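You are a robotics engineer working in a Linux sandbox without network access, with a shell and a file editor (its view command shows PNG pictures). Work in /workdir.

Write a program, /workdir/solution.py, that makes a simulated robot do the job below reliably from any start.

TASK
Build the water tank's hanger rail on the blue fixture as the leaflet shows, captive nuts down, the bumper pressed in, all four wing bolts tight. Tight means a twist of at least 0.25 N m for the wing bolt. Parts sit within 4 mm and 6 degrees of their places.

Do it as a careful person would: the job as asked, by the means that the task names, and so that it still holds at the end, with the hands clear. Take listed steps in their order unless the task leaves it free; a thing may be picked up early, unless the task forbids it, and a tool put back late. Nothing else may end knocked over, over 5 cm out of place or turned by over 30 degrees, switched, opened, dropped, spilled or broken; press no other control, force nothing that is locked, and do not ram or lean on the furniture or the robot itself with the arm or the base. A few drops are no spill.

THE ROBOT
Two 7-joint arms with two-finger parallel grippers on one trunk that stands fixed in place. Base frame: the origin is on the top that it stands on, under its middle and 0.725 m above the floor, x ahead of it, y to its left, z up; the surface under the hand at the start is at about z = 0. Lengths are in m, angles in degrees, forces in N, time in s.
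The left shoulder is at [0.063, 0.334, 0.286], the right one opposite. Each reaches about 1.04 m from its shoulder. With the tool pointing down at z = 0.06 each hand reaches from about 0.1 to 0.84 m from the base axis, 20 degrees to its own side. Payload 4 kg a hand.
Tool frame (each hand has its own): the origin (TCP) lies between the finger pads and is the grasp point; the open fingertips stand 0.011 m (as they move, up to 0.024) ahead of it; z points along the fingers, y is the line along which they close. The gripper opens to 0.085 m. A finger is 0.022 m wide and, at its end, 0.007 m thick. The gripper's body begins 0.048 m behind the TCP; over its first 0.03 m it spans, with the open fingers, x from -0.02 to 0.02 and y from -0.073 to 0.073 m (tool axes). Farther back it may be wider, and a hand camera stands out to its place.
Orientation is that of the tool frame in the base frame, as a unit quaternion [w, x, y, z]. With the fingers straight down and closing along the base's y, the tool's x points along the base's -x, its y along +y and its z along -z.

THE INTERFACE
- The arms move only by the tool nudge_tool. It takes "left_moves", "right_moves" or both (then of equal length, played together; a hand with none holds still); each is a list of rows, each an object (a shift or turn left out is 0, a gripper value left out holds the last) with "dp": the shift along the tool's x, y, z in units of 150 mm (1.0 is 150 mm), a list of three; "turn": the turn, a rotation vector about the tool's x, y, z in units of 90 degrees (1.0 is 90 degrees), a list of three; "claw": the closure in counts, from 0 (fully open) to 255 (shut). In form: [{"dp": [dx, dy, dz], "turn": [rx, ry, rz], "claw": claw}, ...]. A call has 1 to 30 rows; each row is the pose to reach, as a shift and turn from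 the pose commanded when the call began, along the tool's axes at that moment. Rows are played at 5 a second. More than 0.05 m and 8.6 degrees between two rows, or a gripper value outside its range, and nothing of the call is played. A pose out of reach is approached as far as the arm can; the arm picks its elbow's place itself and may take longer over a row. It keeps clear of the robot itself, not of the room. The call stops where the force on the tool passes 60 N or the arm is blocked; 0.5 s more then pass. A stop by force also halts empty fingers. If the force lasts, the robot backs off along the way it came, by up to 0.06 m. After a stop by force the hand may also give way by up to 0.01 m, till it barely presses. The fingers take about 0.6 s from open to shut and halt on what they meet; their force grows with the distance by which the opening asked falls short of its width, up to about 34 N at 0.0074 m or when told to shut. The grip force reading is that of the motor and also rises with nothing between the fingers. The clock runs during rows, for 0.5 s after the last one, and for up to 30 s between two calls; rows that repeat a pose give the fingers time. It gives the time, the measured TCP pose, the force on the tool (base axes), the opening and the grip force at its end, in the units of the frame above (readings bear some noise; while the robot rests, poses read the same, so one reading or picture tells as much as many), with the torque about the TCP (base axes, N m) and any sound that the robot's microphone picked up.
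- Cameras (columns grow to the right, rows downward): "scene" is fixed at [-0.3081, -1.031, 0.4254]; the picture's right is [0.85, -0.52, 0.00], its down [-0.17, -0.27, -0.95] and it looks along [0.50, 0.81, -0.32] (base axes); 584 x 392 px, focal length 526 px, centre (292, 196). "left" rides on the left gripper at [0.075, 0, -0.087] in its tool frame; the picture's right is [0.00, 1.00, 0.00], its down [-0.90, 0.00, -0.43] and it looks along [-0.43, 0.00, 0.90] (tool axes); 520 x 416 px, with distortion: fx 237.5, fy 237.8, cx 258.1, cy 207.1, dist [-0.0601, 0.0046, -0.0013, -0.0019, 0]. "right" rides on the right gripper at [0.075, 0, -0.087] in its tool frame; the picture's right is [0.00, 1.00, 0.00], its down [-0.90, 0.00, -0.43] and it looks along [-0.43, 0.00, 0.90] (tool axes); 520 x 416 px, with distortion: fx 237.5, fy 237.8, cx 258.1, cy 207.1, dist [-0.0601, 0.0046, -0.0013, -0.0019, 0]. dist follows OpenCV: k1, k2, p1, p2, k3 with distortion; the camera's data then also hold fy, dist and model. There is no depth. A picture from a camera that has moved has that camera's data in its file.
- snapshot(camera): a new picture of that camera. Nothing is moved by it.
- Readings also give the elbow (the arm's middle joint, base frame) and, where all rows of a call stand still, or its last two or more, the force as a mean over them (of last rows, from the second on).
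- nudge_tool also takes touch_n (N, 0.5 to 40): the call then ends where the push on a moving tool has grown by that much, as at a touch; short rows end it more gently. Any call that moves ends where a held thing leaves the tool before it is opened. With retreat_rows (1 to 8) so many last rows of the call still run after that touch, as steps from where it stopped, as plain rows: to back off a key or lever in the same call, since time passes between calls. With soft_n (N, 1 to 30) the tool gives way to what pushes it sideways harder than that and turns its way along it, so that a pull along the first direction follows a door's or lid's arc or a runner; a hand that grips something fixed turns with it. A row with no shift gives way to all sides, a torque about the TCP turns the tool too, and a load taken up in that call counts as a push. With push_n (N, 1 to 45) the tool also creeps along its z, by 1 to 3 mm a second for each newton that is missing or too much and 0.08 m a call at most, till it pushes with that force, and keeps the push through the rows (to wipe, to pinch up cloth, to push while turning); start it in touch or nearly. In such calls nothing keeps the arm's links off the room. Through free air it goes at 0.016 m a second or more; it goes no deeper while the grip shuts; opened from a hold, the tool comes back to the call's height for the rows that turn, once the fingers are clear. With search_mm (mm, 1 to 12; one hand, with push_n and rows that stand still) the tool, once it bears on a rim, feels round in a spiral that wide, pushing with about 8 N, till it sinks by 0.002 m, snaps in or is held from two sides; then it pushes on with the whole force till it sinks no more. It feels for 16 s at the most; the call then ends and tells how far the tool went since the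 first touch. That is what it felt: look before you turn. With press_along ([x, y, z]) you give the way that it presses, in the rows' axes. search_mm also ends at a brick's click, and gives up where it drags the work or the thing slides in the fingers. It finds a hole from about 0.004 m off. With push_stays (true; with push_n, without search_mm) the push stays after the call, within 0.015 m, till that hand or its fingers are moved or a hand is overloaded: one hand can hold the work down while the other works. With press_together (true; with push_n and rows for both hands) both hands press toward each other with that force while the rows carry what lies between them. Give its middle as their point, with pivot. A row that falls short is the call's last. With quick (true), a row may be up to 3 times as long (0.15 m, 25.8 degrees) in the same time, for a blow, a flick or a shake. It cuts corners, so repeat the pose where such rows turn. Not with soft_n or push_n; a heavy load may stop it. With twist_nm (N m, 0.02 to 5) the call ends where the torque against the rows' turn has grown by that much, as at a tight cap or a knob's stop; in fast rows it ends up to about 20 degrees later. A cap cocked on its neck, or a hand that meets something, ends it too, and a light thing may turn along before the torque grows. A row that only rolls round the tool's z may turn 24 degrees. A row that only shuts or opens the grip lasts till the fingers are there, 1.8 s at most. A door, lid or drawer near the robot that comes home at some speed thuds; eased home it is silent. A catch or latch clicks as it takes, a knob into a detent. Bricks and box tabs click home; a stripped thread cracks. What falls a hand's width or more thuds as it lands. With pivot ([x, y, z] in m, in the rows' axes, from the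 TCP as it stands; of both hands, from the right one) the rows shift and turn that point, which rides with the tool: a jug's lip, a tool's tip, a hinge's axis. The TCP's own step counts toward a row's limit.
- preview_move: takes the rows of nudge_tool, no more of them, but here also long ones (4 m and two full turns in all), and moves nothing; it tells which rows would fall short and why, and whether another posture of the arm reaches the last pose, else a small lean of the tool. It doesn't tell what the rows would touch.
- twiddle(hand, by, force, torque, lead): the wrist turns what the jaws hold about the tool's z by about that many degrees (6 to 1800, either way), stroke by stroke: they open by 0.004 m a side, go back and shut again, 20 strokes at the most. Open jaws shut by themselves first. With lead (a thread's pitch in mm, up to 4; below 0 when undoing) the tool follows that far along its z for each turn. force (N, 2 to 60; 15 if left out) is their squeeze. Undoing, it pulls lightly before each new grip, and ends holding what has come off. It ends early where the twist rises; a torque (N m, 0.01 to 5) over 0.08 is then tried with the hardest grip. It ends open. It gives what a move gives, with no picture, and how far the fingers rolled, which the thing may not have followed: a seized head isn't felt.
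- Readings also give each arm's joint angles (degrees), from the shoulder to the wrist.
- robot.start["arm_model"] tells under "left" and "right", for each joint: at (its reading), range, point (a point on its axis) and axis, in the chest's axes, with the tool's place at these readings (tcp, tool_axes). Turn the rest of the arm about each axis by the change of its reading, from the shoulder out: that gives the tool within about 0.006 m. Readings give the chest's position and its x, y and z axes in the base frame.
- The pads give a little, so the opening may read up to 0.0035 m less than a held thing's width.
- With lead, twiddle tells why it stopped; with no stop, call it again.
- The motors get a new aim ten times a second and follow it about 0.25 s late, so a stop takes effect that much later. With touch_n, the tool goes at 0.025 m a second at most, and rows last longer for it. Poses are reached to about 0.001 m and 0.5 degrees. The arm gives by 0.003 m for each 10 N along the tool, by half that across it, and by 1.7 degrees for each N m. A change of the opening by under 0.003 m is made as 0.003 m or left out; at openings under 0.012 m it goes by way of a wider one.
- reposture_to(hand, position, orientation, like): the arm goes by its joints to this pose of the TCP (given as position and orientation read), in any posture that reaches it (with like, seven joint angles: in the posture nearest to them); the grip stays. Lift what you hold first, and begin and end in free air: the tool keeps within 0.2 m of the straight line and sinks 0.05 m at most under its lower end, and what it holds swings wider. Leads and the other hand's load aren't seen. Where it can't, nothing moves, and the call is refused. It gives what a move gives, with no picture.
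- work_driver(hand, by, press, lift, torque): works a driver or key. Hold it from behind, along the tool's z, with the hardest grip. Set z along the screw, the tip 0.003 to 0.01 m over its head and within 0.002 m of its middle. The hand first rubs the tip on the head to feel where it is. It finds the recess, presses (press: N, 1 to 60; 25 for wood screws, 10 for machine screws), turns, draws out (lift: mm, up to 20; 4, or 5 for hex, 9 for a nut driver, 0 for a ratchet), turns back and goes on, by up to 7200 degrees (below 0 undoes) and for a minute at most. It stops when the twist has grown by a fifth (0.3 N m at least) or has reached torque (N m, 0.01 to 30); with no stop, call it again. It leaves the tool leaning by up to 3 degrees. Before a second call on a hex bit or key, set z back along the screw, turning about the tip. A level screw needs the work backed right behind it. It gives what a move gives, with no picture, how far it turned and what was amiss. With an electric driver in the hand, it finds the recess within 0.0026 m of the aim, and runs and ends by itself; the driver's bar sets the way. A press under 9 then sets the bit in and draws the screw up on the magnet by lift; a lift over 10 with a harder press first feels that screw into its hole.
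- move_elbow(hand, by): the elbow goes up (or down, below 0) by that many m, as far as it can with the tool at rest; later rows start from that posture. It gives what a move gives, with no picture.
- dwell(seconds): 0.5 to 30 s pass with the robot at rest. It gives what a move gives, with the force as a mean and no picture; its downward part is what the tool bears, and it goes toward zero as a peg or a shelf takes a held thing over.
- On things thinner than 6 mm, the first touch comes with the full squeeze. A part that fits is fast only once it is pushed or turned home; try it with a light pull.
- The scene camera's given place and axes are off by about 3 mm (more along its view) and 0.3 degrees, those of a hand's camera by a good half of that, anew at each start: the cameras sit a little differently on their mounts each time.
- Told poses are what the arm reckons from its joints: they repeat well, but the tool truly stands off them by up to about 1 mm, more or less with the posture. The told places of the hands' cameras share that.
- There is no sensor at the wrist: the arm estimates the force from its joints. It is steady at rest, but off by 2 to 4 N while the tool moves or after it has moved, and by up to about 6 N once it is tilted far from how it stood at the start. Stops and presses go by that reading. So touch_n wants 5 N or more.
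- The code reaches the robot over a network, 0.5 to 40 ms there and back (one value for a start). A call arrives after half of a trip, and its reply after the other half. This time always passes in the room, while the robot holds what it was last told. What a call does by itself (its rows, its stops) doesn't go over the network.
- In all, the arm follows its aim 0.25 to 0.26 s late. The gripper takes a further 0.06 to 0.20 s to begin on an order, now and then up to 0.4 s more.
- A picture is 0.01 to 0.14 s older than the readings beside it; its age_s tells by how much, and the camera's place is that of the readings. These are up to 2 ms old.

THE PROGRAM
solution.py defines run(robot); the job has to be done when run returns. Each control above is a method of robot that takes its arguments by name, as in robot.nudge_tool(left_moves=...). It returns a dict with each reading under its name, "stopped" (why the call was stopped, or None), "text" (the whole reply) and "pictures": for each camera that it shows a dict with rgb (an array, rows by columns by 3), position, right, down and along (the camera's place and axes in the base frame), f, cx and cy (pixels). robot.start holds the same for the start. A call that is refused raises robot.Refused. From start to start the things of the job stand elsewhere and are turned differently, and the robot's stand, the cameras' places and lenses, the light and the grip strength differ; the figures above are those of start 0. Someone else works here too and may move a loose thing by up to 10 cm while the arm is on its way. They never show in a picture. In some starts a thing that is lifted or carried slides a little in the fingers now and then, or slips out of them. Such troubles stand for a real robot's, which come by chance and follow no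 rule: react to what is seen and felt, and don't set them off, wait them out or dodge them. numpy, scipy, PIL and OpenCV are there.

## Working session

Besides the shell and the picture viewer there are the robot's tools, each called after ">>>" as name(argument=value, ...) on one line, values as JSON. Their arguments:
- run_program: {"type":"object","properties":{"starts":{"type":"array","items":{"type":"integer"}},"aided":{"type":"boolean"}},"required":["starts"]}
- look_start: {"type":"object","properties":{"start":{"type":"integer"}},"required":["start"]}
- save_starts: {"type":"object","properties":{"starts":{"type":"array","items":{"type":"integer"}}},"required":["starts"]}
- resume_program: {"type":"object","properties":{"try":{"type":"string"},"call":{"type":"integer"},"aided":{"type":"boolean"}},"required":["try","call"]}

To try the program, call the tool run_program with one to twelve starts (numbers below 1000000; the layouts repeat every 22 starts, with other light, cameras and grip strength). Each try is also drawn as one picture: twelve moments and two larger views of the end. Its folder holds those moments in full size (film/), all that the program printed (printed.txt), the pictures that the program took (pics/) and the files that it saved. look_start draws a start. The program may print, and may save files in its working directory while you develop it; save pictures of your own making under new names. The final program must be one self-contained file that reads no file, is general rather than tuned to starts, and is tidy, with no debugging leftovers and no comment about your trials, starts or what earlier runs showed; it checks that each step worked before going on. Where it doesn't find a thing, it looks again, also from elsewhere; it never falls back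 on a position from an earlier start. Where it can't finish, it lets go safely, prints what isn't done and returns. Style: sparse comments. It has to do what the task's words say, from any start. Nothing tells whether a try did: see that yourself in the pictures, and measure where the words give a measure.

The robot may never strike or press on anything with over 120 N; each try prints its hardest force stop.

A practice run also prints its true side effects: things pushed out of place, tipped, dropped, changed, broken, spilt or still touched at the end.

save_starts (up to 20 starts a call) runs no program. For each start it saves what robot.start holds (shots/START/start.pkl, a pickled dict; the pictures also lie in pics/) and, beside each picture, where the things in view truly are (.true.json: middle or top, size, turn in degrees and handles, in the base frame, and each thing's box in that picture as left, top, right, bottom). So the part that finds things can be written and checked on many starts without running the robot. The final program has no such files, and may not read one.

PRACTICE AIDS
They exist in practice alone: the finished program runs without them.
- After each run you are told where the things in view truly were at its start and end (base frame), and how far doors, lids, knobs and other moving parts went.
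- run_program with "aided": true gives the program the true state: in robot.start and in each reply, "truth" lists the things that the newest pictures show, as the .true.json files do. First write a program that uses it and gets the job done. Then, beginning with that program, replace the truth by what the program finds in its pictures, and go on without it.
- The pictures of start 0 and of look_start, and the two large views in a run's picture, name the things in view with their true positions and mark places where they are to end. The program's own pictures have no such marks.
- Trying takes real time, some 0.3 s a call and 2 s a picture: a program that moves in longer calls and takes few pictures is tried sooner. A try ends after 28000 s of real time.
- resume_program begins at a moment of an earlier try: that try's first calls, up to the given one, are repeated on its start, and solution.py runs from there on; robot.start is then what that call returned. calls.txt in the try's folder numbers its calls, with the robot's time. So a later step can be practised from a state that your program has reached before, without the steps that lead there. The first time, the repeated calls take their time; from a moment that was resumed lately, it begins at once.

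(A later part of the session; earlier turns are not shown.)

```bash
cd /workdir; cat dev/job.py
```

```text
# ---------------------------------------------------------------- handling

# The leaflet's steps: the kind, its places along the fixture and the height of its seat; then how far above the
# seat it first meets something, is let go, and may still be let go if it catches (mm).
Step = collections.namedtuple('Step', 'kind places height entry drop leeway')
STEPS = [Step(PLATE, NESTS, 41, 28, 2, 4), Step(RAIL, (0,), 46, 23, 2, 4), Step(BUMPER, (0,), 49, 6, -4, 1.7),
         Step(PAD, (-90, 90), 49, 20, 2, 4), Step(BRACKET, (-90, 90), 57, 12, 2, 4),
         Step(BUSH, NESTS, 61, 11, 13, 15), Step(BOLT, NESTS, 78, 28, 4.5, 12)]
STEP_OF = {step.kind: step for step in STEPS}
SOCKETS = {BUMPER: RAIL, BRACKET: PAD, BUSH: BRACKET, BOLT: BUSH}
PITCH, BOLT_DOWN = 0.0015, 0.069
WIDE_REACH, CLOSE_REACH = (6, 4, 3, 2, 1.5, 1.5), (2, 1.5, 1.5)


class Stuck(Exception):
    """The job can't go on."""


def refit(cell, thing, views, spread=LEVEL, about=None):
    """The pose near the known one that suits the pictures best, and the share of its edges that are met."""
    kind, views = thing.kind, [cell.seen_by(view, thing) for view in views]
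    spread = spread if kind.period or tilt_of(thing.T) > 10 else spread[:5] + (0,)
    widest = np.argsort(spread, kind='stable')[-3:]
    grid = [(1.5 * s, 0.7 if k < 3 else 1) if k in widest else (0, 0) for k, s in enumerate(spread)]
    starts = (thing.T, WIDE_REACH), (thing.T, CLOSE_REACH), (hunt(kind, thing.T, views, grid, about), CLOSE_REACH)
    fits = [fit(kind, T, views, spread, reaches, about) for T, reaches in starts]
    T, met = max(fits, key=lambda f: f[1] - 10 * gap(f[0], thing.T)[0])
    note('refit', thing, T, met, 0)
    return T, met


def confirm(cell, thing, view):
    """Correct where a part lies; raises Trouble if it isn't about where it was."""
    upright = tilt_of(thing.T) < 0.5
    spread = (3, 3, 1, 2, 2, 8) if view.arm.other.held else LEVEL if upright else (2, 2, 0.5, 1, 1, 2)
    T, met = refit(cell, thing, [view], spread, pose(thing.middle))
    far, angle = gap(T, thing.T)
    if met < (0.6 if upright and not view.arm.other.held else 0.45):
        thing.lost = True
        raise Trouble(f'a {thing.kind.name} is not where it should be')
    thing.T = T
    if (far > 0.006 or angle > 8) and not view.arm.other.held:
        raise Trouble(f'a {thing.kind.name} has shifted')


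def seek(cell, thing):
    """Find a part that was moved or has slipped from the fingers, however it lies."""
    kind, last = thing.kind, thing.middle
    known = [other for other in cell.things if not other.lost]

    def worth(find):
        middle = apply(find[0], kind.middle)
        return (find[1] - 0.06 * ramp(np.linalg.norm((middle - last)[:2]), 0.01, 0.1)
                - 0.12 * sum(np.linalg.norm(middle - miss) < 0.012 for miss in thing.misses))

    def pictures(point, far):
        with contextlib.suppress(Trouble):
            return cell.views_round(point, far)
        return []

    y = cell.fixture.T[1, 3]
    stations = [np.array([x, y + dy, 0]) for x in (0.1, 0.32) for dy in (-0.45, -0.22, 0, 0.22, 0.45)]
    found = [(thing.T, 0.0)]
    for point in [last * (1, 1, 0)] + sorted(stations, key=lambda station: np.linalg.norm(station - last)):
        views = pictures(point, 0.3)
        if not views:
            continue
        hints = [locate(kind, views, known, middle) for middle in suspects(kind, views, known, point, 10)]
        hints.append(locate(kind, views, known, last, [thing.T]))
        tried = []
        for T, met in sorted(hints, key=worth, reverse=True):
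            middle = apply(T, kind.middle)
            if met < 0.42 or len(tried) == 3 or any(np.linalg.norm(middle - other) < 0.015 for other in tried):
                continue
            note('suspect', kind, T, met, len(views))
            tried.append(middle)
            close = pictures(middle, max(0.17 + 0.7 * kind.half.max(), 0.24 - middle[2]))
            found.append(locate(kind, close if len(close) > 1 else close + views, known, middle, [T]))
            note('found', kind, *found[-1], len(close))
            if worth(found[-1]) > 0.68:
                break
        if max(map(worth, found)) > 0.52:
            break
    T, met = max(found, key=worth)
    if met < 0.5:
        raise Stuck(f'a {kind.name} was not found again')
    thing.T, thing.seen, thing.lost, thing.strayed = T, T[:3, 3], False, True


def hover(plan):
    """Bring the open hand over a part and take a picture."""
    arm = plan.arm
    if not arm.other.held:
        arm.other.park()
    arm.jaws(plan.grip.wide)
    arm.travel(plan.start)
    arm.move(shifted(plan.thing.T @ plan.hold, HOVER * UP))
    return arm.look()


def pinch(plan, aim):
    """Come down to the tool pose `aim` and shut the fingers; they leave again unless they meet what they should."""
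    arm, grip = plan.arm, plan.grip
    arm.move(shifted(aim, 0.022 * way_up(aim)))
    try:
        arm.move(aim, step=0.004, touch_n=10)
        if not -0.004 < arm.jaws(0) - grip.width < 0.0025 or arm.width < 0.002:
            raise Trouble(f'the fingers missed a {plan.thing.kind.name}')
    except Trouble:
        arm.jaws(grip.wide)
        arm.line(shifted(arm.tool, HOVER * way_up(aim)), step=0.015)
        raise


def take(cell, plan):
    """Grip a part, on the table or in the other hand, and lift it a little."""
    thing, arm = plan.thing, plan.arm
    giver = arm.other if arm.other.held else None
    confirm(cell, thing, hover(plan))
    try:
        pinch(plan, thing.T @ plan.hold)
    except Trouble:
        thing.lost = not giver
        thing.misses.append(thing.middle)
        raise
    carried = inv(plan.hold)
    carried[[0, 2], 3] = (inv(arm.tool) @ thing.T)[[0, 2], 3]
    if giver:
        giver.release(giver.span + 0.012)
    arm.held, arm.carried, arm.span, thing.misses = thing, carried, plan.grip.width, []
    arm.move(shifted(arm.aim, HOVER * UP), step=0.015)
    if giver:
        giver.line(giver.tool @ pose((0, 0, -0.09)))
        with contextlib.suppress(Trouble):
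            giver.park()


def check_hold(cell, plan, view, doubt):
    """Allow for a held part having slid; returns the camera's error across the fingers, where it can't slide."""
    thing, arm = plan.thing, plan.arm
    pads = apply(thing.T, (plan.grip.along, 0, (plan.grip.low + plan.grip.high) / 2))
    about = flat(*pads, math.degrees(math.atan2(view.tool[0, 1], -view.tool[1, 1])))
    shown = Thing(SQUEEZED_PAD, thing.T) if thing.kind is PAD else thing
    near, before = refit(cell, shown, [view], (0.7, 0.7, 0.7, 0, 1, 0), about)
    T, met = refit(cell, shown, [view], (3, 0.7, 5, 0, 5, 0) if doubt else (0.7, 0.7, 5, 0, 1, 0), about)
    error = view.tool[:3, 1] * ((near - thing.T)[:3, 3] @ view.tool[:3, 1]) * (before > 0.8)
    plain = met > before + 0.2 and gap(T, thing.T)[0] > 0.0025 and thing.kind is not BOLT
    if met > 0.7 and (plain or doubt and met > before + 0.08):
        note('SLID', thing.kind.name, *gap(T, thing.T))
        thing.T, arm.carried = T, inv(view.tool) @ T
    return error


def socket_offset(cell, plan, view, error):
    """How far the hole that a part goes into lies off its nominal place."""
    holders = [thing for thing in cell.of(SOCKETS.get(plan.thing.kind)) if thing.seated]
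    if not holders or plan.goal[2, 3] < 0.045:
        return np.zeros(3)
    holder = min(holders, key=lambda thing: gap(thing.T, plan.goal)[0])
    T, met = refit(cell, holder, [view], (1.5, 1.5, 0, 0, 0, 1))
    if holder.kind is BUSH and not holder.trusted and (met < 0.45 or met > 0.75 and gap(T, holder.T)[0] > 0.0025):
        holder.seated, holder.lost, holder.trusted = False, True, True
        cell.reviewed.clear()
        raise Trouble('a bush is not in its place')
    return (T @ inv(holder.T) @ plan.goal - plan.goal)[:3, 3] - error if met > 0.7 else np.zeros(3)


def nut_offset(cell, goal):
    """How far the nut under a bolt's seat was seen off its nominal place."""
    offsets = [(plate.seen - goal[:3, 3]) * (1, 1, 0) for plate in cell.of(PLATE) if plate.seated]
    return next((0.7 * offset for offset in offsets if np.linalg.norm(offset) < 0.004), np.zeros(3))


def lower(arm, aim, socket, step):
    """Bring the held part down by way of its socket toward the tool pose `aim`; it feels for the hole if it catches."""
    entry, drop, leeway = np.array(step[3:]) / 1000
    arm.move(shifted(aim, socket + (drop if drop > entry else entry + 0.004) * UP), step=0.005, touch_n=10)
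    if drop < entry:
        arm.line(shifted(aim, drop * UP), step=0.002, touch_n=8)
    note('short', arm.tool[2, 3] - aim[2, 3])
    if arm.tool[2, 3] - aim[2, 3] < leeway:
        return True
    arm.press(10, search_mm=4)
    note('searched', arm.tool[2, 3] - aim[2, 3])
    return arm.tool[2, 3] - aim[2, 3] < max(leeway, np.clip(entry - 0.003, 0.004, 0.009))


def put(cell, plan, step):
    """Set the held part down at its goal and see that it lies there."""
    thing, arm, kind = plan.thing, plan.arm, plan.thing.kind
    arm.travel(plan.end)
    for attempt in range(3):
        arm.move(shifted(plan.goal @ inv(arm.carried), max(HOVER, step.entry / 1000 + 0.02) * UP))
        view = arm.look()
        seen = socket_offset(cell, plan, view, check_hold(cell, plan, view, attempt > 0))
        first, last = (0 * seen if kind is BRACKET else seen), (nut_offset(cell, plan.goal) if kind is BOLT else seen)
        if lower(arm, shifted(plan.goal, last) @ inv(arm.carried), first - last, step):
            break
    else:
        raise Trouble(f'a {kind.name} does not go into its place')
    if kind is BUMPER and plan.goal[2, 3] > 0.045 and not thing.finished:
        arm.press(45, 8)
    arm.release(plan.grip.loose)
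    thing.T, thing.started = plan.goal, False
    arm.line(shifted(arm.aim, (HOVER - max(step.drop, 0) / 1000) * UP), step=0.015)
    if not lies_right(cell, thing, [arm.look()]) and not lies_right(cell, thing, cell.views_round(thing.T[:3, 3], 0.2)):
        thing.lost = True
        cell.reviewed.clear()
        raise Trouble(f'a {kind.name} does not lie right')


def lies_right(cell, thing, views):
    """Whether the pictures show a part level at the place where it is thought to be."""
    sway = min(6, math.degrees(0.002 / thing.kind.half.max()))
    T, met = refit(cell, thing, views, (2, 2, 1.5, sway, sway, 2), pose(thing.middle))
    thing.seen = T[:3, 3]
    return met > 0.6 and in_seat(thing.kind, T, [thing.T])


def transfer(cell, plan, step):
    """Take a part to its goal; if it can't be set down there, it goes back or to a spare place."""
    thing, source = plan.thing, plan.thing.T
    guided = step._replace(drop=-4, leeway=1.7)
    unusual = aside(source, plan.goal) < 0.01 or plan.goal[2, 3] < step.height / 1000 - 0.004
    try:
        take(cell, plan)
        put(cell, plan, guided if unusual else step)
    except Trouble:
        thing.failed.append((plan.arm.name, plan.lean))
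        if plan.arm.held:
            note('BACK', traceback.format_exc().splitlines()[-1])
            ways = (plan_put(plan, T, cell.obstacles(thing)) for T in cell.spare_places(thing))
            back = min(filter(None, ways), key=lambda p: gap(p.goal, source)[0], default=None)
            put(cell, back or plan._replace(goal=source, end=plan.start), guided._replace(entry=30))
            thing.lost = thing.strayed
        raise


def hand_over(cell, pick, plan, step):
    """Turn a part upright with one hand and take it on with the other."""
    thing, arm, source = pick.thing, pick.arm, pick.thing.T
    try:
        take(cell, pick)
        arm.travel(pick.end)
        arm.move(pick.goal @ inv(arm.carried))
        transfer(cell, plan, step)
    except Trouble:
        thing.failed.append((arm.name, pick.lean))
        if arm.held:
            arm.other.park()
            arm.travel(pick.start)
            arm.move(shifted(source @ pick.hold, HOVER * UP))
            arm.line(source @ pick.hold, step=0.004, touch_n=8)
            arm.release(pick.grip.wide)
            thing.lost = True
        raise


def draw_clear(cell, draw):
    thing, arm = draw.thing, draw.arm
    arm.other.park()
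    arm.jaws(draw.width)
    arm.travel(draw.start)
    arm.move(shifted(draw.tool, HOVER * UP))
    was = thing.T
    confirm(cell, thing, arm.look())
    aim = shifted(draw.tool, thing.T[:3, 3] - was[:3, 3])
    arm.move(shifted(aim, 0.022 * UP))
    arm.move(aim, step=0.004, touch_n=10)
    arm.line(shifted(aim, draw.shift), step=0.004, touch_n=15)
    way = draw.shift / np.linalg.norm(draw.shift)
    thing.T = shifted(thing.T, way * max(0, (arm.tool - aim)[:3, 3] @ way - 0.004))
    arm.move(shifted(arm.tool, 0.08 * UP - 0.01 * way), step=0.015)
    thing.lost = thing.strayed
    if not thing.lost:
        view = arm.look()
        thing.T = hunt(thing.kind, thing.T, [view], [(12, 2), (12, 2), (0, 0), (0, 0), (0, 0), (24, 3)])
        confirm(cell, thing, view)


def seats(cell, step):
    return [cell.fixture.T @ pose((x / 1000, 0, step.height / 1000)) for x in step.places]


def aside(A, B):
    return np.linalg.norm((A - B)[:2, 3])


def open_seats(cell, step):
    return [T for T in seats(cell, step) if not any(t.seated and aside(t.T, T) < 0.01 for t in cell.of(step.kind))]


def in_seat(kind, T, places):
    """Whether a part at T sits in one of these seats."""
    askew = [abs(wrap(yaw_of(T) - yaw_of(S), 180)) if kind.period and kind is not BOLT else 0 for S in places]
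    deepest = 0.012 if kind is BOLT else 0.0032
    return any(aside(T, S) < 0.0035 and -deepest < T[2, 3] - S[2, 3] < 0.0032 and max(off, tilt_of(T)) < 5
               for S, off in zip(places, askew))


def move_some(cell, step, things, goals):
    """Move one of these parts to one of the goals or on its way there; tells whether there was a way."""
    plan = plan_direct(cell, things, goals)
    for thing in things:
        plan = plan or plan_relay(cell, thing, goals)
    if plan:
        note('plan', plan.thing, plan)
        transfer(cell, plan, step)
    for thing in things:
        if not plan and tilt_of(thing.T) > 35:
            for arm in cell.arms:
                arm.park()
            pick, plan = plan_hand_over(cell, thing, goals)
            if plan:
                note('plan', thing, pick), note('relay', thing, plan)
                hand_over(cell, pick, plan, step)
    if plan:
        plan.thing.seated = in_seat(step.kind, plan.goal, goals)
    return bool(plan)


def move_one(cell, step):
    """Make one move toward filling a step's seats; parts that have strayed come first."""
    cell.reviewed.discard(step.kind)
    goals = open_seats(cell, step)
    loose = [thing for thing in cell.of(step.kind) if not thing.seated]
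    for thing in loose:
        if thing.lost:
            seek(cell, thing)
            thing.seated = in_seat(step.kind, thing.T, goals)
            cell.jolted |= step.kind is not BOLT and not thing.seated and any(bolt.started for bolt in cell.of(BOLT))
            return
    choices = [([thing], [T]) for thing in loose for T in goals if aside(thing.T, T) < 0.01]
    choices += [([thing], goals) for thing in loose if thing.strayed] + [(loose, goals)]
    if any(move_some(cell, step, *choice) for choice in choices):
        return
    for thing in loose:
        draw = plan_draw(cell, thing, goals)
        if draw:
            note('draw', thing.kind.name, thing.T, draw.arm.name, draw.tool, np.round(draw.shift, 3))
            return draw_clear(cell, draw)
    doubted = [thing for thing in loose if len(thing.misses) < 2]
    if not doubted:
        raise Stuck(f'there is no way to handle a {step.kind.name}')
    doubted[0].lost = True
    doubted[0].misses.append(doubted[0].middle)


def inspect(cell, things):
    """Look over seated parts again from several sides; one that isn't seen in its seat is taken for lost."""
    views = cell.views_round(np.mean([thing.T[:3, 3] for thing in things], 0), 0.24)
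    for thing in things:
        if not lies_right(cell, thing, views) and not lies_right(cell, thing, cell.views_round(thing.T[:3, 3], 0.18)):
            thing.seated, thing.finished, thing.lost = False, False, True


def covered(cell, thing):
    """Whether a part of a later step is seated on this one."""
    return any(other.seated and other.T[2, 3] > thing.T[2, 3] + 0.002
               and aside(other.T, thing.T) < max(thing.kind.half.max(), other.kind.half.max()) for other in cell.things)


def review(cell, step):
    """See that all parts of a step are still seated; if one isn't, those under it are looked over too."""
    things = [thing for thing in cell.of(step.kind) if not covered(cell, thing)]
    if things:
        inspect(cell, things)
    cell.reviewed.add(step.kind)
    if any(thing.lost for thing in things):
        cell.reviewed.clear()


def square_up(cell, bracket):
    """Pinch a bracket together with its pad across their width, which brings their holes in line."""
    pad = min(cell.of(PAD), key=lambda pad: aside(pad.T, bracket.T))
    plan = plan_pinch(cell, pad)
    if plan:
        note('square', plan.arm.name, plan.lean, plan.grip.along)
        T, met = refit(cell, bracket, [hover(plan)], (1.5, 1.5, 0, 0, 0, 1))
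        if met > 0.55:
            pinch(plan, shifted(pad.T, 0.5 * (T - bracket.T)[:3, 3]) @ plan.hold)
            plan.arm.jaws(plan.grip.wide)
            plan.arm.line(shifted(plan.arm.aim, HOVER * UP), step=0.015)
    bracket.finished = True


def rock_down(cell, rail):
    """A jolted stack can hang askew on the pins: take the rail by its sides and rock it down."""
    cell.jolted, plan = False, plan_pinch(cell, rail)
    if plan:
        arm = plan.arm
        hover(plan)
        pinch(plan, shifted(rail.T, 0.005 * UP) @ plan.hold)
        axis = rail.T[:3, 0] @ arm.aim[:3, :3]
        rolls = [Rotation.from_rotvec(math.radians(angle) * axis) for angle in (0, 2, 4, 2, 0, -2, -4, -2) * 3 + (0, 0)]
        arm.play([pose(R=roll.as_matrix()) for roll in rolls], push_n=15, press_along=arm.down)
        arm.jaws(plan.grip.wide)
        arm.line(shifted(arm.tool, HOVER * UP), step=0.015)


def push_on(cell, bumper, newtons):
    """Push on the bumper with shut fingers; returns how far they stop above the top of a seated one."""
    top = np.array([*bumper.T[:2, 3], seats(cell, STEP_OF[BUMPER])[0][2, 3] + 0.015 + tip_ahead(0)])
    tools = [pose(top + 0.002 * UP, pointing_down(yaw)) for yaw in ROUND]
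    stances = [(best_stance(arm, tools, 0, cell.obstacles(bumper), arm.joints), arm) for arm in cell.arms]
    if not any(stance for stance, _ in stances):
        raise Stuck('the bumper is out of reach')
    (_, k, above), arm = min((s for s in stances if s[0]), key=lambda s: s[0][0])
    arm.other.park()
    arm.rise()
    arm.jaws(0)
    arm.travel(above)
    arm.move(shifted(tools[k], 0.014 * UP))
    arm.line(shifted(tools[k], -0.006 * UP), step=0.002, touch_n=8)
    arm.press(newtons, 10)
    proud = arm.tool[2, 3] - top[2]
    note('proud', proud)
    arm.line(shifted(arm.tool, HOVER * UP), step=0.015)
    return proud


def press_bumper(cell, bumper):
    """Press the bumper in; it is heard to snap."""
    inspect(cell, [bumper])
    if not bumper.lost:
        push_on(cell, bumper, 45)


def settle(cell, bumper):
    """Push the finished rail down on the fixture; if it stays up, it is rocked and its bolts are gone over again."""
    proud = push_on(cell, bumper, 20)
    cell.settled, cell.jolted = -0.003 < proud < 0.0015, proud >= 0.0015
    if proud <= -0.003:
        inspect(cell, [bumper])
    for bolt in cell.of(BOLT):
        bolt.finished = not cell.jolted


class Strokes:
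    """A hand over a wing bolt that turns it clockwise, from the heading `first` on for half a turn at a time.

    The fingers stay SLOT apart and take the wings along after PLAY degrees, so that they don't rock the stack.
    """

    def __init__(self, arm, first, span, bolt):
        self.arm, self.first, self.span, self.bolt = arm, first, span, bolt
        self.wings = 0.0

    def turned(self):
        return 100 - wrap(yaw_of(self.arm.tool) - self.first + 100)

    def tool(self, turned, above=0.0):
        x, y, z = self.bolt.T[:3, 3]
        return flat(x, y, max(z, BOLT_DOWN) + above + 0.0015, self.first - turned) @ GRIPS[BOLT][0].tool(0, 0)

    def swing(self, turned, above=0.0):
        """Turn the open hand, and bring it back over the bolt."""
        if self.arm.roll(turned - self.turned()):
            raise Trouble('the hand met something beside a wing bolt')
        self.arm.move(self.tool(turned, above))

    def come_down(self, cell):
        """See how the wings stand, also if the bolt has been raised, and lower the open fingers beside them."""
        bolt, arm = self.bolt, self.arm
        views, fits = [], []
        for turned in (130, 50):
            self.swing(turned, OVER_WINGS)
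            views.append(cell.seen_by(arm.look(), bolt))
        for side, rise, span in ((1, 0, 4), (2.4, 2, 10)):
            if not fits or max(fits, key=lambda f: f[1])[1] < 0.58:
                grid = [(side, 1.2), (side, 1.2), (span, 2), (0, 0), (0, 0), (15, 5)]
                guesses = [hunt(BOLT, bolt.T @ flat(0, 0, rise / 1000, yaw), views, grid) for yaw in range(0, 180, 30)]
                fits += [fit(BOLT, T, views, (1, 1, 2, 1, 1, 5)) for T in guesses]
        T, met = max(fits, key=lambda f: f[1])
        note('wings', T, met, len(fits))
        if met < 0.45:
            bolt.seated, bolt.lost = False, True
            raise Trouble('a wing bolt is not in its place')
        rise = max(T[2, 3], BOLT_DOWN) - bolt.T[2, 3]
        if abs(rise) > 0.0035:
            bolt.T, bolt.proud = shifted(bolt.T, rise * UP), rise > 0
        turned = (self.first - yaw_of(T)) % 180
        self.swing(turned, OVER_WINGS)
        arm.move(self.tool(turned), step=0.005, touch_n=10)
        if bolt.proud:
            self.wiggle()
        self.wings, bolt.proud = self.turned(), False

    def wiggle(self):
        """Lift a raised bolt a little and lower it at places round about, till its nut drops back into the nest."""
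        arm = self.arm
        if 0.002 < arm.jaws(0) < 0.008:
            start = arm.tool
            for x, y in np.vstack([(0, 0), circle(1.5, 6), circle(3, 8)[::-1]]) / 1000:
                arm.line(shifted(start, np.array([x, y, 0.002])), step=0.002)
                arm.line(shifted(start, np.array([x, y, -0.011])), step=0.002, touch_n=7)
                sunk = (start - arm.tool)[2, 3]
                note('wiggle', x, y, sunk)
                if sunk > 0.005:
                    self.bolt.T = shifted(self.bolt.T, (0.001 - sunk) * UP)
                    break
        arm.jaws(GRIPS[BOLT][0].wide)
        arm.move(self.tool(self.turned()))

    def resists(self):
        """Turn on in small steps; tells whether the wings take the full twist or pry the fingers apart."""
        for _ in range(5):
            felt = self.bolt.twist = self.arm.torque[2]
            note("twist", felt, self.arm.width, self.arm.tool, self.bolt.T)
            if felt > (0.3 if self.arm.width > SLOT + 0.005 else 0.5):
                return True
            if felt < 0.15 and self.arm.width < SLOT + 0.002 or self.turned() > self.span - 3:
                break
            self.arm.roll(5)
        return False

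    def stroke(self, most, step, **options):
        """Turn the wings by `most` degrees or as far as the hand goes; returns how far, and why it was stopped."""
        bolt, arm, end = self.bolt, self.arm, min(self.span, 180 + PLAY)
        if self.turned() > end - 8:
            arm.jaws(SWEEP)
            self.wings -= 180
            self.swing(max(self.wings, 0))
        arm.jaws(SLOT)
        stopped = arm.roll(min(end, self.wings + PLAY + most) - self.turned(), step, **options)
        by = max(0, self.turned() - PLAY - self.wings)
        self.wings += by
        bolt.T = flat(*bolt.T[:3, 3] - PITCH * by / 360 * UP, self.first - self.wings)
        return by, stopped

    def catch(self):
        """Turn just till the thread takes and let go at once, since a stack that is still loose is easily jolted."""
        left = CATCH
        for _ in range(3):
            left -= self.stroke(left, 23, width=GRIPS[BOLT][0].wide)[0]
            if left < 10:
                return
        raise Trouble('a wing bolt does not turn')

    def run_down(self):
        """Turn the wings till they resist."""
        for _ in range(26):
            above = self.bolt.T[2, 3] - BOLT_DOWN
            if above < -0.003:
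                break
            if self.stroke(360, 7 if above < 0.001 else 20, twist_nm=0.35)[1]:
                self.arm.roll(4)
                if self.resists():
                    return
        raise Trouble('a wing bolt turns without getting tight')


def turn_bolt(cell, bolt, work):
    seat = min(seats(cell, STEP_OF[BOLT]), key=lambda T: gap(T, bolt.T)[0])
    bolt.T = flat(*(seat[:3, 3] + nut_offset(cell, seat))[:2], max(bolt.T[2, 3], BOLT_DOWN), yaw_of(bolt.T))
    plan = plan_strokes(cell, bolt)
    if not plan:
        raise Stuck('a wing bolt is out of reach')
    arm, first, span, above = plan
    arm.other.park()
    arm.jaws(GRIPS[BOLT][0].wide)
    arm.travel(above)
    strokes = Strokes(arm, first, span, bolt)
    try:
        strokes.come_down(cell)
        work(strokes)
    except Trouble:
        cell.jolted = True
        raise
    finally:
        arm.jaws(max(arm.width + 0.01, GRIPS[BOLT][0].wide))
        arm.rise()


def start_thread(cell, bolt):
    """Start a bolt in its nut, after which it can't jump out while the others are worked on."""
    cell.reviewed.discard(BUSH)
    turn_bolt(cell, bolt, Strokes.catch)
    bolt.started = True


def tighten(cell, bolt):
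    turn_bolt(cell, bolt, Strokes.run_down)
    bolt.proud = cell.jolted = bolt.T[2, 3] > BOLT_DOWN + 0.005
    if bolt.proud:
        raise Trouble('a wing bolt binds before it is down')
    bolt.finished = True


FINISHES = {BUMPER: press_bumper, BRACKET: square_up, BOLT: tighten}


def next_task(cell):
    """The first thing that is left to do in the leaflet's order: an action, its subject and the tries it gets."""
    if cell.jolted and not any(thing.lost for thing in cell.things):
        return rock_down, cell.of(RAIL)[0], 12
    for step in STEPS:
        things = sorted(cell.of(step.kind), key=lambda thing: (thing.proud, aside(thing.T, cell.fixture.T)))
        for thing in things:
            if step.kind is BOLT and thing.seated and not thing.started:
                return start_thread, thing, 5
        if open_seats(cell, step):
            return move_one, step, 3 * len(step.places) + 12
        for thing in things:
            if step.kind in FINISHES and not thing.finished:
                return FINISHES[step.kind], thing, 5
        if step.kind in (PLATE, PAD, BRACKET, BUSH) and step.kind not in cell.reviewed:
            return review, step, 20
    return None if cell.settled else (settle, cell.of(BUMPER)[0], 3)


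def let_go(arm):
    """Set down whatever the hand holds, right where it is, and lift the open hand."""
    if arm.held:
        arm.line(shifted(arm.tool, -arm.tool[2, 3] * UP), step=0.005, touch_n=8)
        arm.held.lost = True
    arm.release(max(arm.width + 0.012, 0.02))
    arm.rise()


def build(cell):
    tries = collections.Counter()
    for task in iter(lambda: next_task(cell), None):
        action, subject, allowed = task
        tries[task] += 1
        if tries[task] > allowed:
            raise Stuck(f'too many tries with a {subject.kind.name}')
        checkpoint(cell)
        try:
            action(cell, subject)
        except (Trouble, cell.robot.Refused) as why:
            note('TROUBLE', why)
            print('Trying again:', why)
            for arm in cell.arms:
                if arm.held:
                    with contextlib.suppress(Trouble):
                        let_go(arm)


def left_undone(cell):
    def count(step, done):
        return len(step.places) - sum(getattr(thing, done) for thing in cell.of(step.kind))

    left = [(count(step, 'seated'), f'{step.kind.name} not in place') for step in STEPS]
    left += [(count(STEP_OF[BUMPER], 'finished'), 'bumper not pressed in'),
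             (count(STEP_OF[BOLT], 'finished'), 'wing bolt not tight'),
             (int(not cell.settled), 'rail not down on the fixture')]
    return [f'{number} x {what}' for number, what in left if number]


def run(robot):
    cell = Cell(robot)
    try:
        cell.survey()
        build(cell)
    except Exception as why:
        note('EXC', traceback.format_exc())
        print('Stopped:', why)
    for action, arm in itertools.product((let_go, Arm.park), cell.arms):
        with contextlib.suppress(Trouble, robot.Refused):
            action(arm)
    undone = left_undone(cell)
    if undone:
        print('Not done:', '; '.join(undone))
    else:
        twists = ', '.join(f'{bolt.twist:.2f}' for bolt in cell.of(BOLT))
        print(f'The hanger rail is built; its wing bolts took {twists} N m.')
```

```bash
cd /workdir; cat dev/motion.py dev/cell.py
```

```text
# ---------------------------------------------------------------- arms

class Trouble(Exception):
    """A step didn't go as planned."""


def claw(width):
    return int(np.clip(round(255 * (1 - width / 0.0852)), 0, 255))


def shortest_way(nodes, free):
    """The shortest chain of postures from the first node to the second whose links are all free, or None."""
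    cost = np.linalg.norm(nodes[:, None] - nodes, axis=2) ** 1.5 + 300
    checked = set()
    for _ in range(150):
        before, chain = dijkstra(cost, indices=1, return_predecessors=True)[1], [0]
        while chain[-1] > 1 or len(chain) == 1:
            chain.append(before[chain[-1]])
        if chain[-1] < 0:
            return None
        for a, b in zip(chain, chain[1:]):
            if (a, b) not in checked and not free(nodes[a], nodes[b]):
                cost[a, b] = cost[b, a] = np.inf
                break
            checked.add((a, b))
        else:
            return list(nodes[chain])
    return None


class Arm:
    """One arm: its readings, its straight and planned moves, and its pictures."""

    def __init__(self, cell, name):
        self.cell, self.robot, self.name = cell, cell.robot, name
        chest = pose(cell.reply['chest position'], np.array(cell.reply['chest axes'], float).T)
        self.chain = Chain(cell.robot.start['arm_model'][name], chest)
        self.mount = np.eye(4)
        self.white = None
        self.held, self.carried, self.span = None, None, 0.0
        self.parked, self.rest = False, np.zeros(7)
        self.aim, self.on_course = self.tool, False

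    @property
    def other(self):
        return next(arm for arm in self.cell.arms if arm is not self)

    @property
    def tool(self):
        w, x, y, z = self.cell.reply[self.name + '_orientation']
        return pose(self.cell.reply[self.name + '_position'], Rotation.from_quat([x, y, z, w]).as_matrix())

    @property
    def down(self):
        return (-self.tool[2, :3]).tolist()

    @property
    def joints(self):
        return np.array(self.cell.reply[self.name + '_joint angles'], float)

    @property
    def width(self):
        return float(np.clip(self.cell.reply[self.name + '_grip_width'], 0, 0.085))

    @property
    def torque(self):
        return np.array(self.cell.reply[self.name + '_torque'], float)

    @property
    def load(self):
        return moved(self.carried, self.held.kind.boxes, 0.003) if self.held else []

    def release(self, width):
        self.held = None
        self.jaws(width)

    def read(self, reply, aim=None, pushed=False):
        """Take in a reply; raises Trouble if the fingers have lost what they held."""
        self.cell.reply, self.parked = reply, False
        if aim is not None:
            # Rows count from the commanded pose; after a stop or a push only the reading tells where that is.
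            on_course = not (reply['stopped'] or pushed) and gap(aim, self.tool)[0] < 0.0016
            self.aim, self.on_course = aim if on_course and self.on_course else self.tool, on_course
        for sound in re.findall('snap|pop', str(reply.get('heard'))):
            for bumper in self.cell.of(BUMPER):
                bumper.finished = sound == 'snap'
        if self.held:
            self.held.T = self.tool @ self.carried
        if self.held and self.width < max(0.0015, self.span - 0.006):
            thing, self.held = self.held, None
            thing.lost = True
            note('SLIPPED', thing.kind.name, self.tool)
            self.jaws(0.085)
            raise Trouble(f'a {thing.kind.name} slipped from the fingers')
        return reply['stopped']

    def play(self, steps, **options):
        """Go through poses that are given in the tool's frame; returns why the move was stopped, if it was."""
        rows = [{'dp': (D[:3, 3] / 0.15).tolist(), 'turn': (rotvec(D[:3, :3]) * 2 / np.pi).tolist()} for D in steps]
        reply = self.robot.nudge_tool(**{self.name + '_moves': rows}, **options)
        return self.read(reply, self.aim @ steps[-1], 'push_n' in options)

    def line(self, T, step=0.03, **options):
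        """Go straight to T."""
        far, angle = gap(self.aim, T)
        n = min(29, max(1, math.ceil(max(far / step, angle / 6))))
        return self.play([inv(self.aim) @ between(self.aim, T, min(1, k / n)) for k in range(1, n + 2)], **options)

    def move(self, T, **options):
        """Go straight to T, correcting what is left; raises Trouble if the tool doesn't get there."""
        for _ in range(3):
            stopped = self.line(T, **options)
            if stopped or gap(self.aim, T)[0] < 0.0004:
                break
        if gap(self.tool, T)[0] > 0.003:
            raise Trouble(f'the {self.name} hand fell short: {stopped}')

    def roll(self, angle, step=20, width=None, **options):
        """Turn about the tool's own axis; the fingers then go straight to `width`, if it is given."""
        n = min(28, max(1, math.ceil(abs(angle) / step)))
        rows = [{'turn': [0, 0, angle / 90 * min(1, k / n)]} for k in range(1, n + 3)]
        if width:
            rows[-1]['claw'] = claw(width)
        reply = self.robot.nudge_tool(**{self.name + '_moves': rows}, **options)
        return self.read(reply, self.aim @ flat(0, 0, 0, angle))

    def press(self, newtons, rows=3, **options):
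        """Push straight down."""
        return self.play([np.eye(4)] * rows, push_n=newtons, press_along=self.down, **options)

    def jaws(self, width):
        self.read(self.robot.nudge_tool(**{self.name + '_moves': [{'claw': claw(width)}]}))
        return self.width

    def boxes(self, q, width):
        """The hand and the links in a posture."""
        tool, points, _ = self.chain.forward(q)
        centres, radii = link_balls(points, tool)
        return moved(tool[0], hand_boxes(width)) + [(pose(c, tool[0, :3, :3]), np.full(3, r))
                                                    for c, r in zip(centres[0, 5:], radii[5:])]

    def clearance(self, q, things, width=None, load=None, alone=False):
        """Room left around the arm, its hand and its load, for each posture; `alone` takes the other arm as parked."""
        tool, points, _ = self.chain.forward(q)
        centres, radii = link_balls(points, tool)
        own, links, link_radii = centres[:, :11], centres[:, 5:], radii[5:] + 0.008
        mine = hand_boxes(self.width if width is None else width) + (self.load if load is None else load)
        frames, half = stack(mine)
        hand = tool[:, None] @ frames

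        arm = self.other
        far_tool, far_points, _ = arm.chain.forward(arm.rest if alone else arm.joints)
        (balls,), ball_radii = link_balls(far_points, far_tool)
        far_hand = moved(far_tool[0], hand_boxes(arm.width) + arm.load, 0.015)
        B, b = stack(things + moved(np.eye(4), POLE, 0.012) + far_hand)

        apart = np.linalg.norm(links[:, :, None] - balls, axis=3) - link_radii[:, None] - ball_radii
        room = np.min([ball_gaps(links, link_radii, B, b).min((1, 2)), apart.min((1, 2)) - 0.008,
                       ball_gaps(balls[None], ball_radii + 0.012, hand, half).min((1, 2)),
                       ball_gaps(own, radii[:11] + 0.008, hand, half).min((1, 2))], 0)
        rough = ball_gaps(hand[..., :3, 3], np.linalg.norm(half, axis=1), B, b)
        n, i, j = np.nonzero(rough < 0.02)
        if len(n):
            np.minimum.at(room, n, box_gaps(hand[n, i], half[i], B[j], b[j]))
        return np.minimum(room, 0.02)

    def postures(self, poses):
        """For each pose the two wrist postures, as (postures, whether each is usable)."""
        T = np.array(list(poses) * 2)
        n = len(T) // 2
        q, reached = self.chain.solve(T, np.concatenate([self.chain.seeds(T[:n], 1), self.chain.seeds(T[:n], -1)]))
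        q = wrap(q)
        usable = reached & (self.chain.slack(q) > 6) & (np.abs(q[:, 4]) < 125)
        return q.reshape(2, n, 7).swapaxes(0, 1), usable.reshape(2, n).T

    def follow(self, q, poses):
        """The postures near q at these poses, or None where a joint would come to its stop."""
        path, reached = self.chain.solve(np.array(poses), np.tile(q, (len(poses), 1)), 12)
        return path if reached.all() and self.chain.slack(path).min() > 4 else None

    def route(self, goal):
        """Postures that lead to `goal` over everything on the table."""
        walls = self.cell.room()
        start = self.joints
        if self.clearance(goal, [])[0] < -0.012:
            return None

        def free(a, b):
            t = np.linspace(0, 1, max(4, int(np.abs(b - a).max() / 3)))
            given = [k for k, q, end in ((0, a, start), (-1, b, goal)) if np.array_equal(q, end)]
            rooms = (self.clearance(a + t[:, None] * (b - a), things)
                     for things in (walls + [self.cell.slab], moved(np.eye(4), walls, 0.025)))
            return all(room.min() > room[given].min(initial=0.006) - 0.002 for room in rooms)

        def raised(q, by):
            path = self.follow(q, [shifted(self.chain.forward(q)[0][0], by * UP)])
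            return q if path is None else path[0]

        ways = [[]]
        for by in (0.04, 0.09, 0.16):
            ways += [[raised((start + goal) / 2, by)], [raised(start, by), raised(goal, by)]]
        for shoulder, elbow in ((10, 100), (0, 110), (20, 70), (-10, 110)):
            tucked = [np.array([q[0], shoulder, 0, elbow, 0, 180 - shoulder - elbow, q[6]]) for q in (start, goal)]
            ways += [[(tucked[0] + tucked[1]) / 2], tucked, [raised(start, 0.1), *tucked, raised(goal, 0.1)]]
        for way in ways:
            chain = [start, *way, goal]
            if all(free(a, b) for a, b in zip(chain, chain[1:])):
                return chain
        if not (self.other.held or self.other.parked):
            return None
        rng = np.random.default_rng(0)
        mix = rng.uniform(size=(400, 7)) ** 0.5 * np.repeat([[1], [-1]], 200, 0) / 2 + 0.5
        vias = start + mix * (goal - start) + rng.normal(size=(400, 7)) * (25, 18, 10, 22, 20, 25, 25)
        vias = vias[self.chain.slack(vias) > 8]
        vias = vias[self.clearance(vias, moved(np.eye(4), walls, 0.025) + [self.cell.slab]) > 0.012]
        return shortest_way(np.vstack([start, goal, vias]), free)

    def travel(self, goal):
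        """Go by the joints to the posture `goal`."""
        self.rise()
        chain = self.route(goal)
        if chain is None and not self.other.parked:
            self.other.park()
            chain = self.route(goal)
        if chain is None:
            raise Trouble(f'no free way for the {self.name} arm')
        for a, b in zip(chain, chain[1:]):
            self.leg(a, b)

    def leg(self, a, b, splits=3):
        """Go from one posture to the next, in shorter legs where the tool would swing far out or sag."""
        t = np.linspace(0, 1, 9)[:, None]
        tools = self.chain.forward(a + t * (b - a))[0]
        path, aim = tools[:, :3, 3], tools[-1]
        bulge = np.linalg.norm(path - (1 - t) * path[0] - t * path[-1], axis=1).max()
        if not splits or bulge < 0.13 and path[:, 2].min() > path[[0, -1], 2].min() - 0.03:
            x, y, z, w = Rotation.from_matrix(aim[:3, :3]).as_quat()
            with contextlib.suppress(self.robot.Refused):
                reply = self.robot.reposture_to(hand=self.name, position=aim[:3, 3].tolist(),
                                                orientation=[w, x, y, z], like=b.tolist())
                self.on_course = True
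                if self.read(reply, aim):
                    raise Trouble(f'the {self.name} arm stopped on its way: {reply["stopped"]}')
                return
        if not splits:
            raise Trouble(f'the {self.name} arm refused a move')
        self.leg(a, (a + b) / 2, splits - 1)
        self.leg((a + b) / 2, b, splits - 1)

    def headroom(self, T, width=None, load=None):
        """How far the tool has to rise from T to be over everything on the table."""
        mine = hand_boxes(self.width if width is None else width) + (self.load if load is None else load)
        lowest = min(corners(B, half)[:, 2].min() for B, half in moved(T, mine))
        return max(0.0, CLUTTER + 0.012 - lowest)

    def rise(self):
        by = self.headroom(self.tool)
        if by > 0.006:
            return self.line(shifted(self.aim, by * UP))

    def go(self, poses, costs=None):
        """Travel to the best of these poses; returns its index."""
        q, usable = self.postures(poses)
        cost = np.abs(q - self.joints).max(2) / 60 + (0 if costs is None else np.array(costs)[:, None])
        things = self.cell.room() + [self.cell.slab]
        tries = 0
        for k in np.argsort(np.where(usable, cost, np.inf), axis=None)[:usable.sum()]:
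            i, j = divmod(k, 2)
            if self.clearance(q[i, j], things, alone=True)[0] < 0.004:
                continue
            if not self.other.parked and self.clearance(q[i, j], things)[0] < 0.004:
                self.other.park()
            try:
                self.travel(q[i, j])
                return i
            except Trouble:
                tries += 1
                if tries == 4 or self.load:
                    raise
        raise Trouble(f'the {self.name} arm has no pose to go to')

    def park(self):
        if self.parked:
            return
        side = np.sign(self.chain.shoulder[1])
        angles = (70, 50, 30, 10, -10)
        poses = [pose(self.chain.shoulder + turn('z', side * a) @ (0.3, 0, 0.02), pointing_down(side * a + b))
                 for a in angles for b in (0, 90, -90)]
        was, self.other.parked = self.other.parked, True
        try:
            self.go(poses, [(70 - a) / 5 for a in angles for _ in range(3)])
        finally:
            self.other.parked = was
        self.parked, self.rest = True, self.joints

    def view(self, point, height, yaws, leans=(25,)):
        """Take a picture of a point from about this far above it."""
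        poses, costs = [], []
        for off, yaw, lean in itertools.product(range(-30, 31, 10), yaws, leans):
            R = pointing_down(yaw + off, lean) @ CAMERA[:3, :3]
            poses.append(pose(point - height * R[:, 2], R) @ inv(CAMERA))
            costs.append(abs(off) / 10 + abs(lean - leans[0]) / 15)
        self.go(poses, costs)
        self.cell.reply = self.robot.dwell(seconds=0.5)
        return self.look()

    def look(self):
        picture = self.robot.snapshot(camera=self.name)['pictures'][self.name]
        return View(picture, self)


# ---------------------------------------------------------------- the work place

TABLE = box((-300, 900), (-1200, 1200), (-100, 0))
WANTED = {RACK: 1, BOARD: 1, RAIL: 1, PAD: 2, BRACKET: 2, BUMPER: 1}
LEVEL = (4, 4, 0, 0, 0, 4)


class Cell:
    """The robot, and what is known of the things on the table."""

    def __init__(self, robot):
        self.robot, self.reply = robot, robot.start
        self.arms = [Arm(self, name) for name in HANDS]
        self.slab = box((-300, 900), (-1200, 1200), (-100, 1000 * CLUTTER))
        self.things = []
        self.fixture = None
        self.reviewed, self.jolted, self.settled = set(), False, False

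    def of(self, kind):
        return [thing for thing in self.things if thing.kind is kind]

    def room(self):
        """The walls, the leaflet and the cartons; what hasn't been seen yet gets a wide berth."""
        front = box((700, 900), (-1200, 1200), (0, 1500))
        if self.fixture is None:
            return [front]
        y = 1000 * self.fixture.T[1, 3]
        out = [front, box((-500, 900), (y + 625, y + 800), (0, 1500)), box((-500, 900), (y - 900, y - 780), (0, 1500))]
        out += [b for kind in (LEAFLET, *CARTONS) for thing in self.of(kind) for b in thing.boxes]
        if not self.of(LEAFLET):
            out += moved(flat(0.41, y / 1000, 0, -90) @ EASEL, [box((-300, 300), (0, 310), (-100, 0))])
        return out

    def obstacles(self, but=None):
        return self.room() + [TABLE] + [b for thing in self.things if thing is not but
                                        and thing.kind not in (LEAFLET, *CARTONS) for b in thing.boxes]

    def free(self, thing, but=None, room=0.003):
        """Whether a thing would stand clear of all the others."""
        pairs = list(itertools.product(thing.boxes, [b for b in self.obstacles(but) if b is not TABLE]))
        return box_gaps(*stack([a for a, _ in pairs]), *stack([b for _, b in pairs])).min() > room

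    def slots(self, kind):
        """Where parts of a kind are kept."""
        return [holder.T @ pose((x / 1000, y / 1000, kind.rest))
                for holder in self.things for part, x, y in holder.slots if part is kind]

    def spare_places(self, thing):
        """Where a part may be set down for a while: an empty slot, or for a flat part the bare table."""
        places = self.slots(thing.kind)
        if places:
            return [T for T in places if all(gap(T, other.T)[0] > 0.02 for other in self.of(thing.kind)
                                             if other is not thing)]
        y = self.fixture.T[1, 3]
        places = [flat(x, y + dy, thing.kind.rest, 90) for dy in (0, 0.15, -0.15, 0.3, -0.3) for x in (0.31, 0.35)]
        return [T for T in places if self.free(Thing(thing.kind, T), thing, 0.02)]

    def seen_by(self, view, thing):
        """The view, told what may hide this thing."""
        hand = view.arm.other
        return view.among([b for other in self.things if other.T is not thing.T and gap(other.T, thing.T)[0] < 0.22
                           for b in other.boxes] + moved(hand.tool, finger_boxes(hand.width), 0.001))

    def nearest_arm(self, point):
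        return min(self.arms, key=lambda arm: np.linalg.norm(arm.chain.shoulder[:2] - point[:2]))

    def area(self):
        y = self.fixture.T[1, 3]
        return np.array([-0.02, y - 0.58]), np.array([0.48, y + 0.58])

    def find(self, kind, views, count, low, high, z=None):
        """Add up to `count` things of a kind that lie level in these pictures and aren't known yet."""
        found = []
        for view in views:
            for score, T in spot(kind, view, kind.rest if z is None else z, low, high, count + 2):
                T, met = fit(kind, T, [view], LEVEL if kind.period else LEVEL[:5] + (0,))
                if score > 0.42 and met > kind.least:
                    found.append((score + met - np.linalg.norm(T[:3, 3] - view.camera[:3, 3]), T))
        new = []
        for _, T in sorted(found, key=lambda f: -f[0]):
            rivals = [t for t in self.things if t.kind is kind or {t.kind, kind} <= {*WANTED, FIXTURE}]
            if len(new) < count and not any(overlap(Thing(kind, T), other) for other in rivals):
                new.append(Thing(kind, T))
                self.things.append(new[-1])
        return new

    def find_fixture(self, views):
        stations = [(x, y) for x in (0.25, 0.4) for y in (0.1, -0.1, 0.35, -0.35)]
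        fresh = views
        while not self.find(FIXTURE, fresh, 1, (0.05, -0.5), (0.45, 0.5)):
            if not stations:
                raise Trouble('the fixture was not found')
            point = np.array([*stations.pop(0), 0])
            fresh = [self.nearest_arm(point).view(point, 0.42, (180, 90, -90))]
        self.fixture = self.of(FIXTURE)[0]
        T = self.fixture.T
        self.fixture.T = flat(*T[:3, 3], wrap(yaw_of(T) - 90, 180) + 90)

    def calibrate(self, arm):
        """Look at the fixture from all sides, which tells its place and how the camera sits on its mount."""
        T, views = self.fixture.T, []
        away = T[:3, 3] - arm.chain.shoulder * (1, 1, 0)
        point = T[:3, 3] + 0.03 * UP + T[:3, 0] * np.sign(away @ T[:3, 0]) * (0.05 if np.linalg.norm(away) < 0.3 else 0)
        for yaw in (180, 90, 0, -90):
            try:
                views.append(arm.view(point, 0.25, (yaw,), (25, 10, 40)))
            except Trouble:
                continue
        if len(views) < 3:
            raise Trouble(f'the {arm.name} camera could not be checked against the fixture')
        T, arm.mount, met = calibrate(views, T)
        if met < 0.6:
            raise Trouble('the fixture does not look as expected')
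        return T

    def find_scenery(self, views):
        y = self.fixture.T[1, 3]
        for kind, view, side in zip(CARTONS, views, (-1, 1)):
            for _, T in spot(kind, view, 0, (0.45, y + 0.42 * side - 0.12), (0.66, y + 0.42 * side + 0.12), 1):
                self.things.append(Thing(kind, fit(kind, T, [view], LEVEL, (8, 6, 4, 2))[0]))
        T = hunt(LEAFLET, flat(0.44, y, 0, -90), views, [(120, 3), (60, 3), (0, 0), (0, 0), (0, 0), (6, 1)])
        T, met = fit(LEAFLET, T, views, LEVEL)
        if met > 0.45:
            self.things.append(Thing(LEAFLET, T))

    def survey(self):
        left, right = self.arms
        views = [arm.view(np.array([0.33, side * 0.2, 0]), 0.45, (180,)) for arm, side in ((left, 1), (right, -1))]
        self.find_fixture(views)
        y = self.fixture.T[1, 3]
        ahead = [arm.view(np.array([0.42, y + side * 0.3, 0]), 0.42, (0,)) for arm, side in ((right, -1), (left, 1))]
        places = []
        for arm in sorted(self.arms, key=lambda arm: abs(arm.chain.shoulder[1] - y)):
            arm.other.park()
            places.append(self.calibrate(arm))
        self.fixture.T = between(*places, 0.5)
        self.find_scenery(ahead)
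        views += ahead
        stations = [np.array([x, y + dy, 0]) for x in (0.17, 0.35) for dy in (0.35, -0.35, 0.15, -0.15)]
        while True:
            for kind, count in WANTED.items():
                if len(self.of(kind)) < count:
                    self.find(kind, views, count - len(self.of(kind)), *self.area())
            missing = [kind.name for kind, count in WANTED.items() if len(self.of(kind)) < count]
            if not missing:
                break
            if not stations:
                raise Trouble('not found: ' + ', '.join(missing))
            views = [self.any_view(stations.pop(0), 0.33)]
        self.things.append(Thing(BLOCK, shifted(self.of(BUMPER)[0].T, -BUMPER.rest * UP)))
        self.things[-1].slots = [(BUMPER, 0, 0)]
        self.fill(RACK)
        self.fill(BOARD)

    def any_view(self, point, far, yaws=(0, 90, 180, 270), leans=(25, 10, 40)):
        arm = self.nearest_arm(point)
        try:
            return arm.view(point, far, yaws, leans)
        except Trouble:
            return arm.other.view(point, far, yaws, leans)

    def views_round(self, point, far):
        """Slanted pictures of a point from up to three sides."""
        first, views = self.nearest_arm(point), []
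        for arm in (first, first.other):
            if len(views) < 2:
                arm.other.park()
                arm.rise()
                arm.jaws(0.085)
                for yaw in (180, 60, 300, 120, 240, 0):
                    with contextlib.suppress(Trouble):
                        if len(views) < 3:
                            views.append(arm.view(point, far, (yaw,), (-5, 5, 15, 25)))
        if not views:
            raise Trouble('a place could not be looked at')
        return views

    def fill(self, kind):
        """Look closely at the rack or the board and add the parts that it holds."""
        holder = self.of(kind)[0]
        view = self.any_view(holder.T[:3, 3] + np.array([0, 0, 0.03]), 0.3)
        holder.T = fit(kind, holder.T, [view], LEVEL, (6, 4, 3, 2, 1.5))[0]
        if kind is RACK:
            slots = [(PLATE, x, y) for x in (-45, 45) for y in (-40, 40)]
        else:
            def ivory(side):
                ring = [apply(holder.T, np.c_[circle(9, 8, x, 31 * side), np.full(8, 39)] / 1000) for x in SLOTS]
                uv = view.project(np.array(ring))
                return (BUSH.colour(view.pick(view.rgb, uv)) * view.pick(view.clear, uv)).sum()

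            side = max((-1, 1), key=ivory)
            slots = [(part, x, y * side) for part, y in ((BUSH, 31), (BOLT, -31)) for x in SLOTS]
        holder.slots = slots
        self.things += [Thing(part, T) for part in (PLATE, BUSH, BOLT) if not self.of(part) for T in self.slots(part)]


def overlap(one, other):
    pairs = list(itertools.product(one.boxes, other.boxes))
    return box_gaps(*stack([a for a, _ in pairs]), *stack([b for _, b in pairs])).min() < -0.003
```

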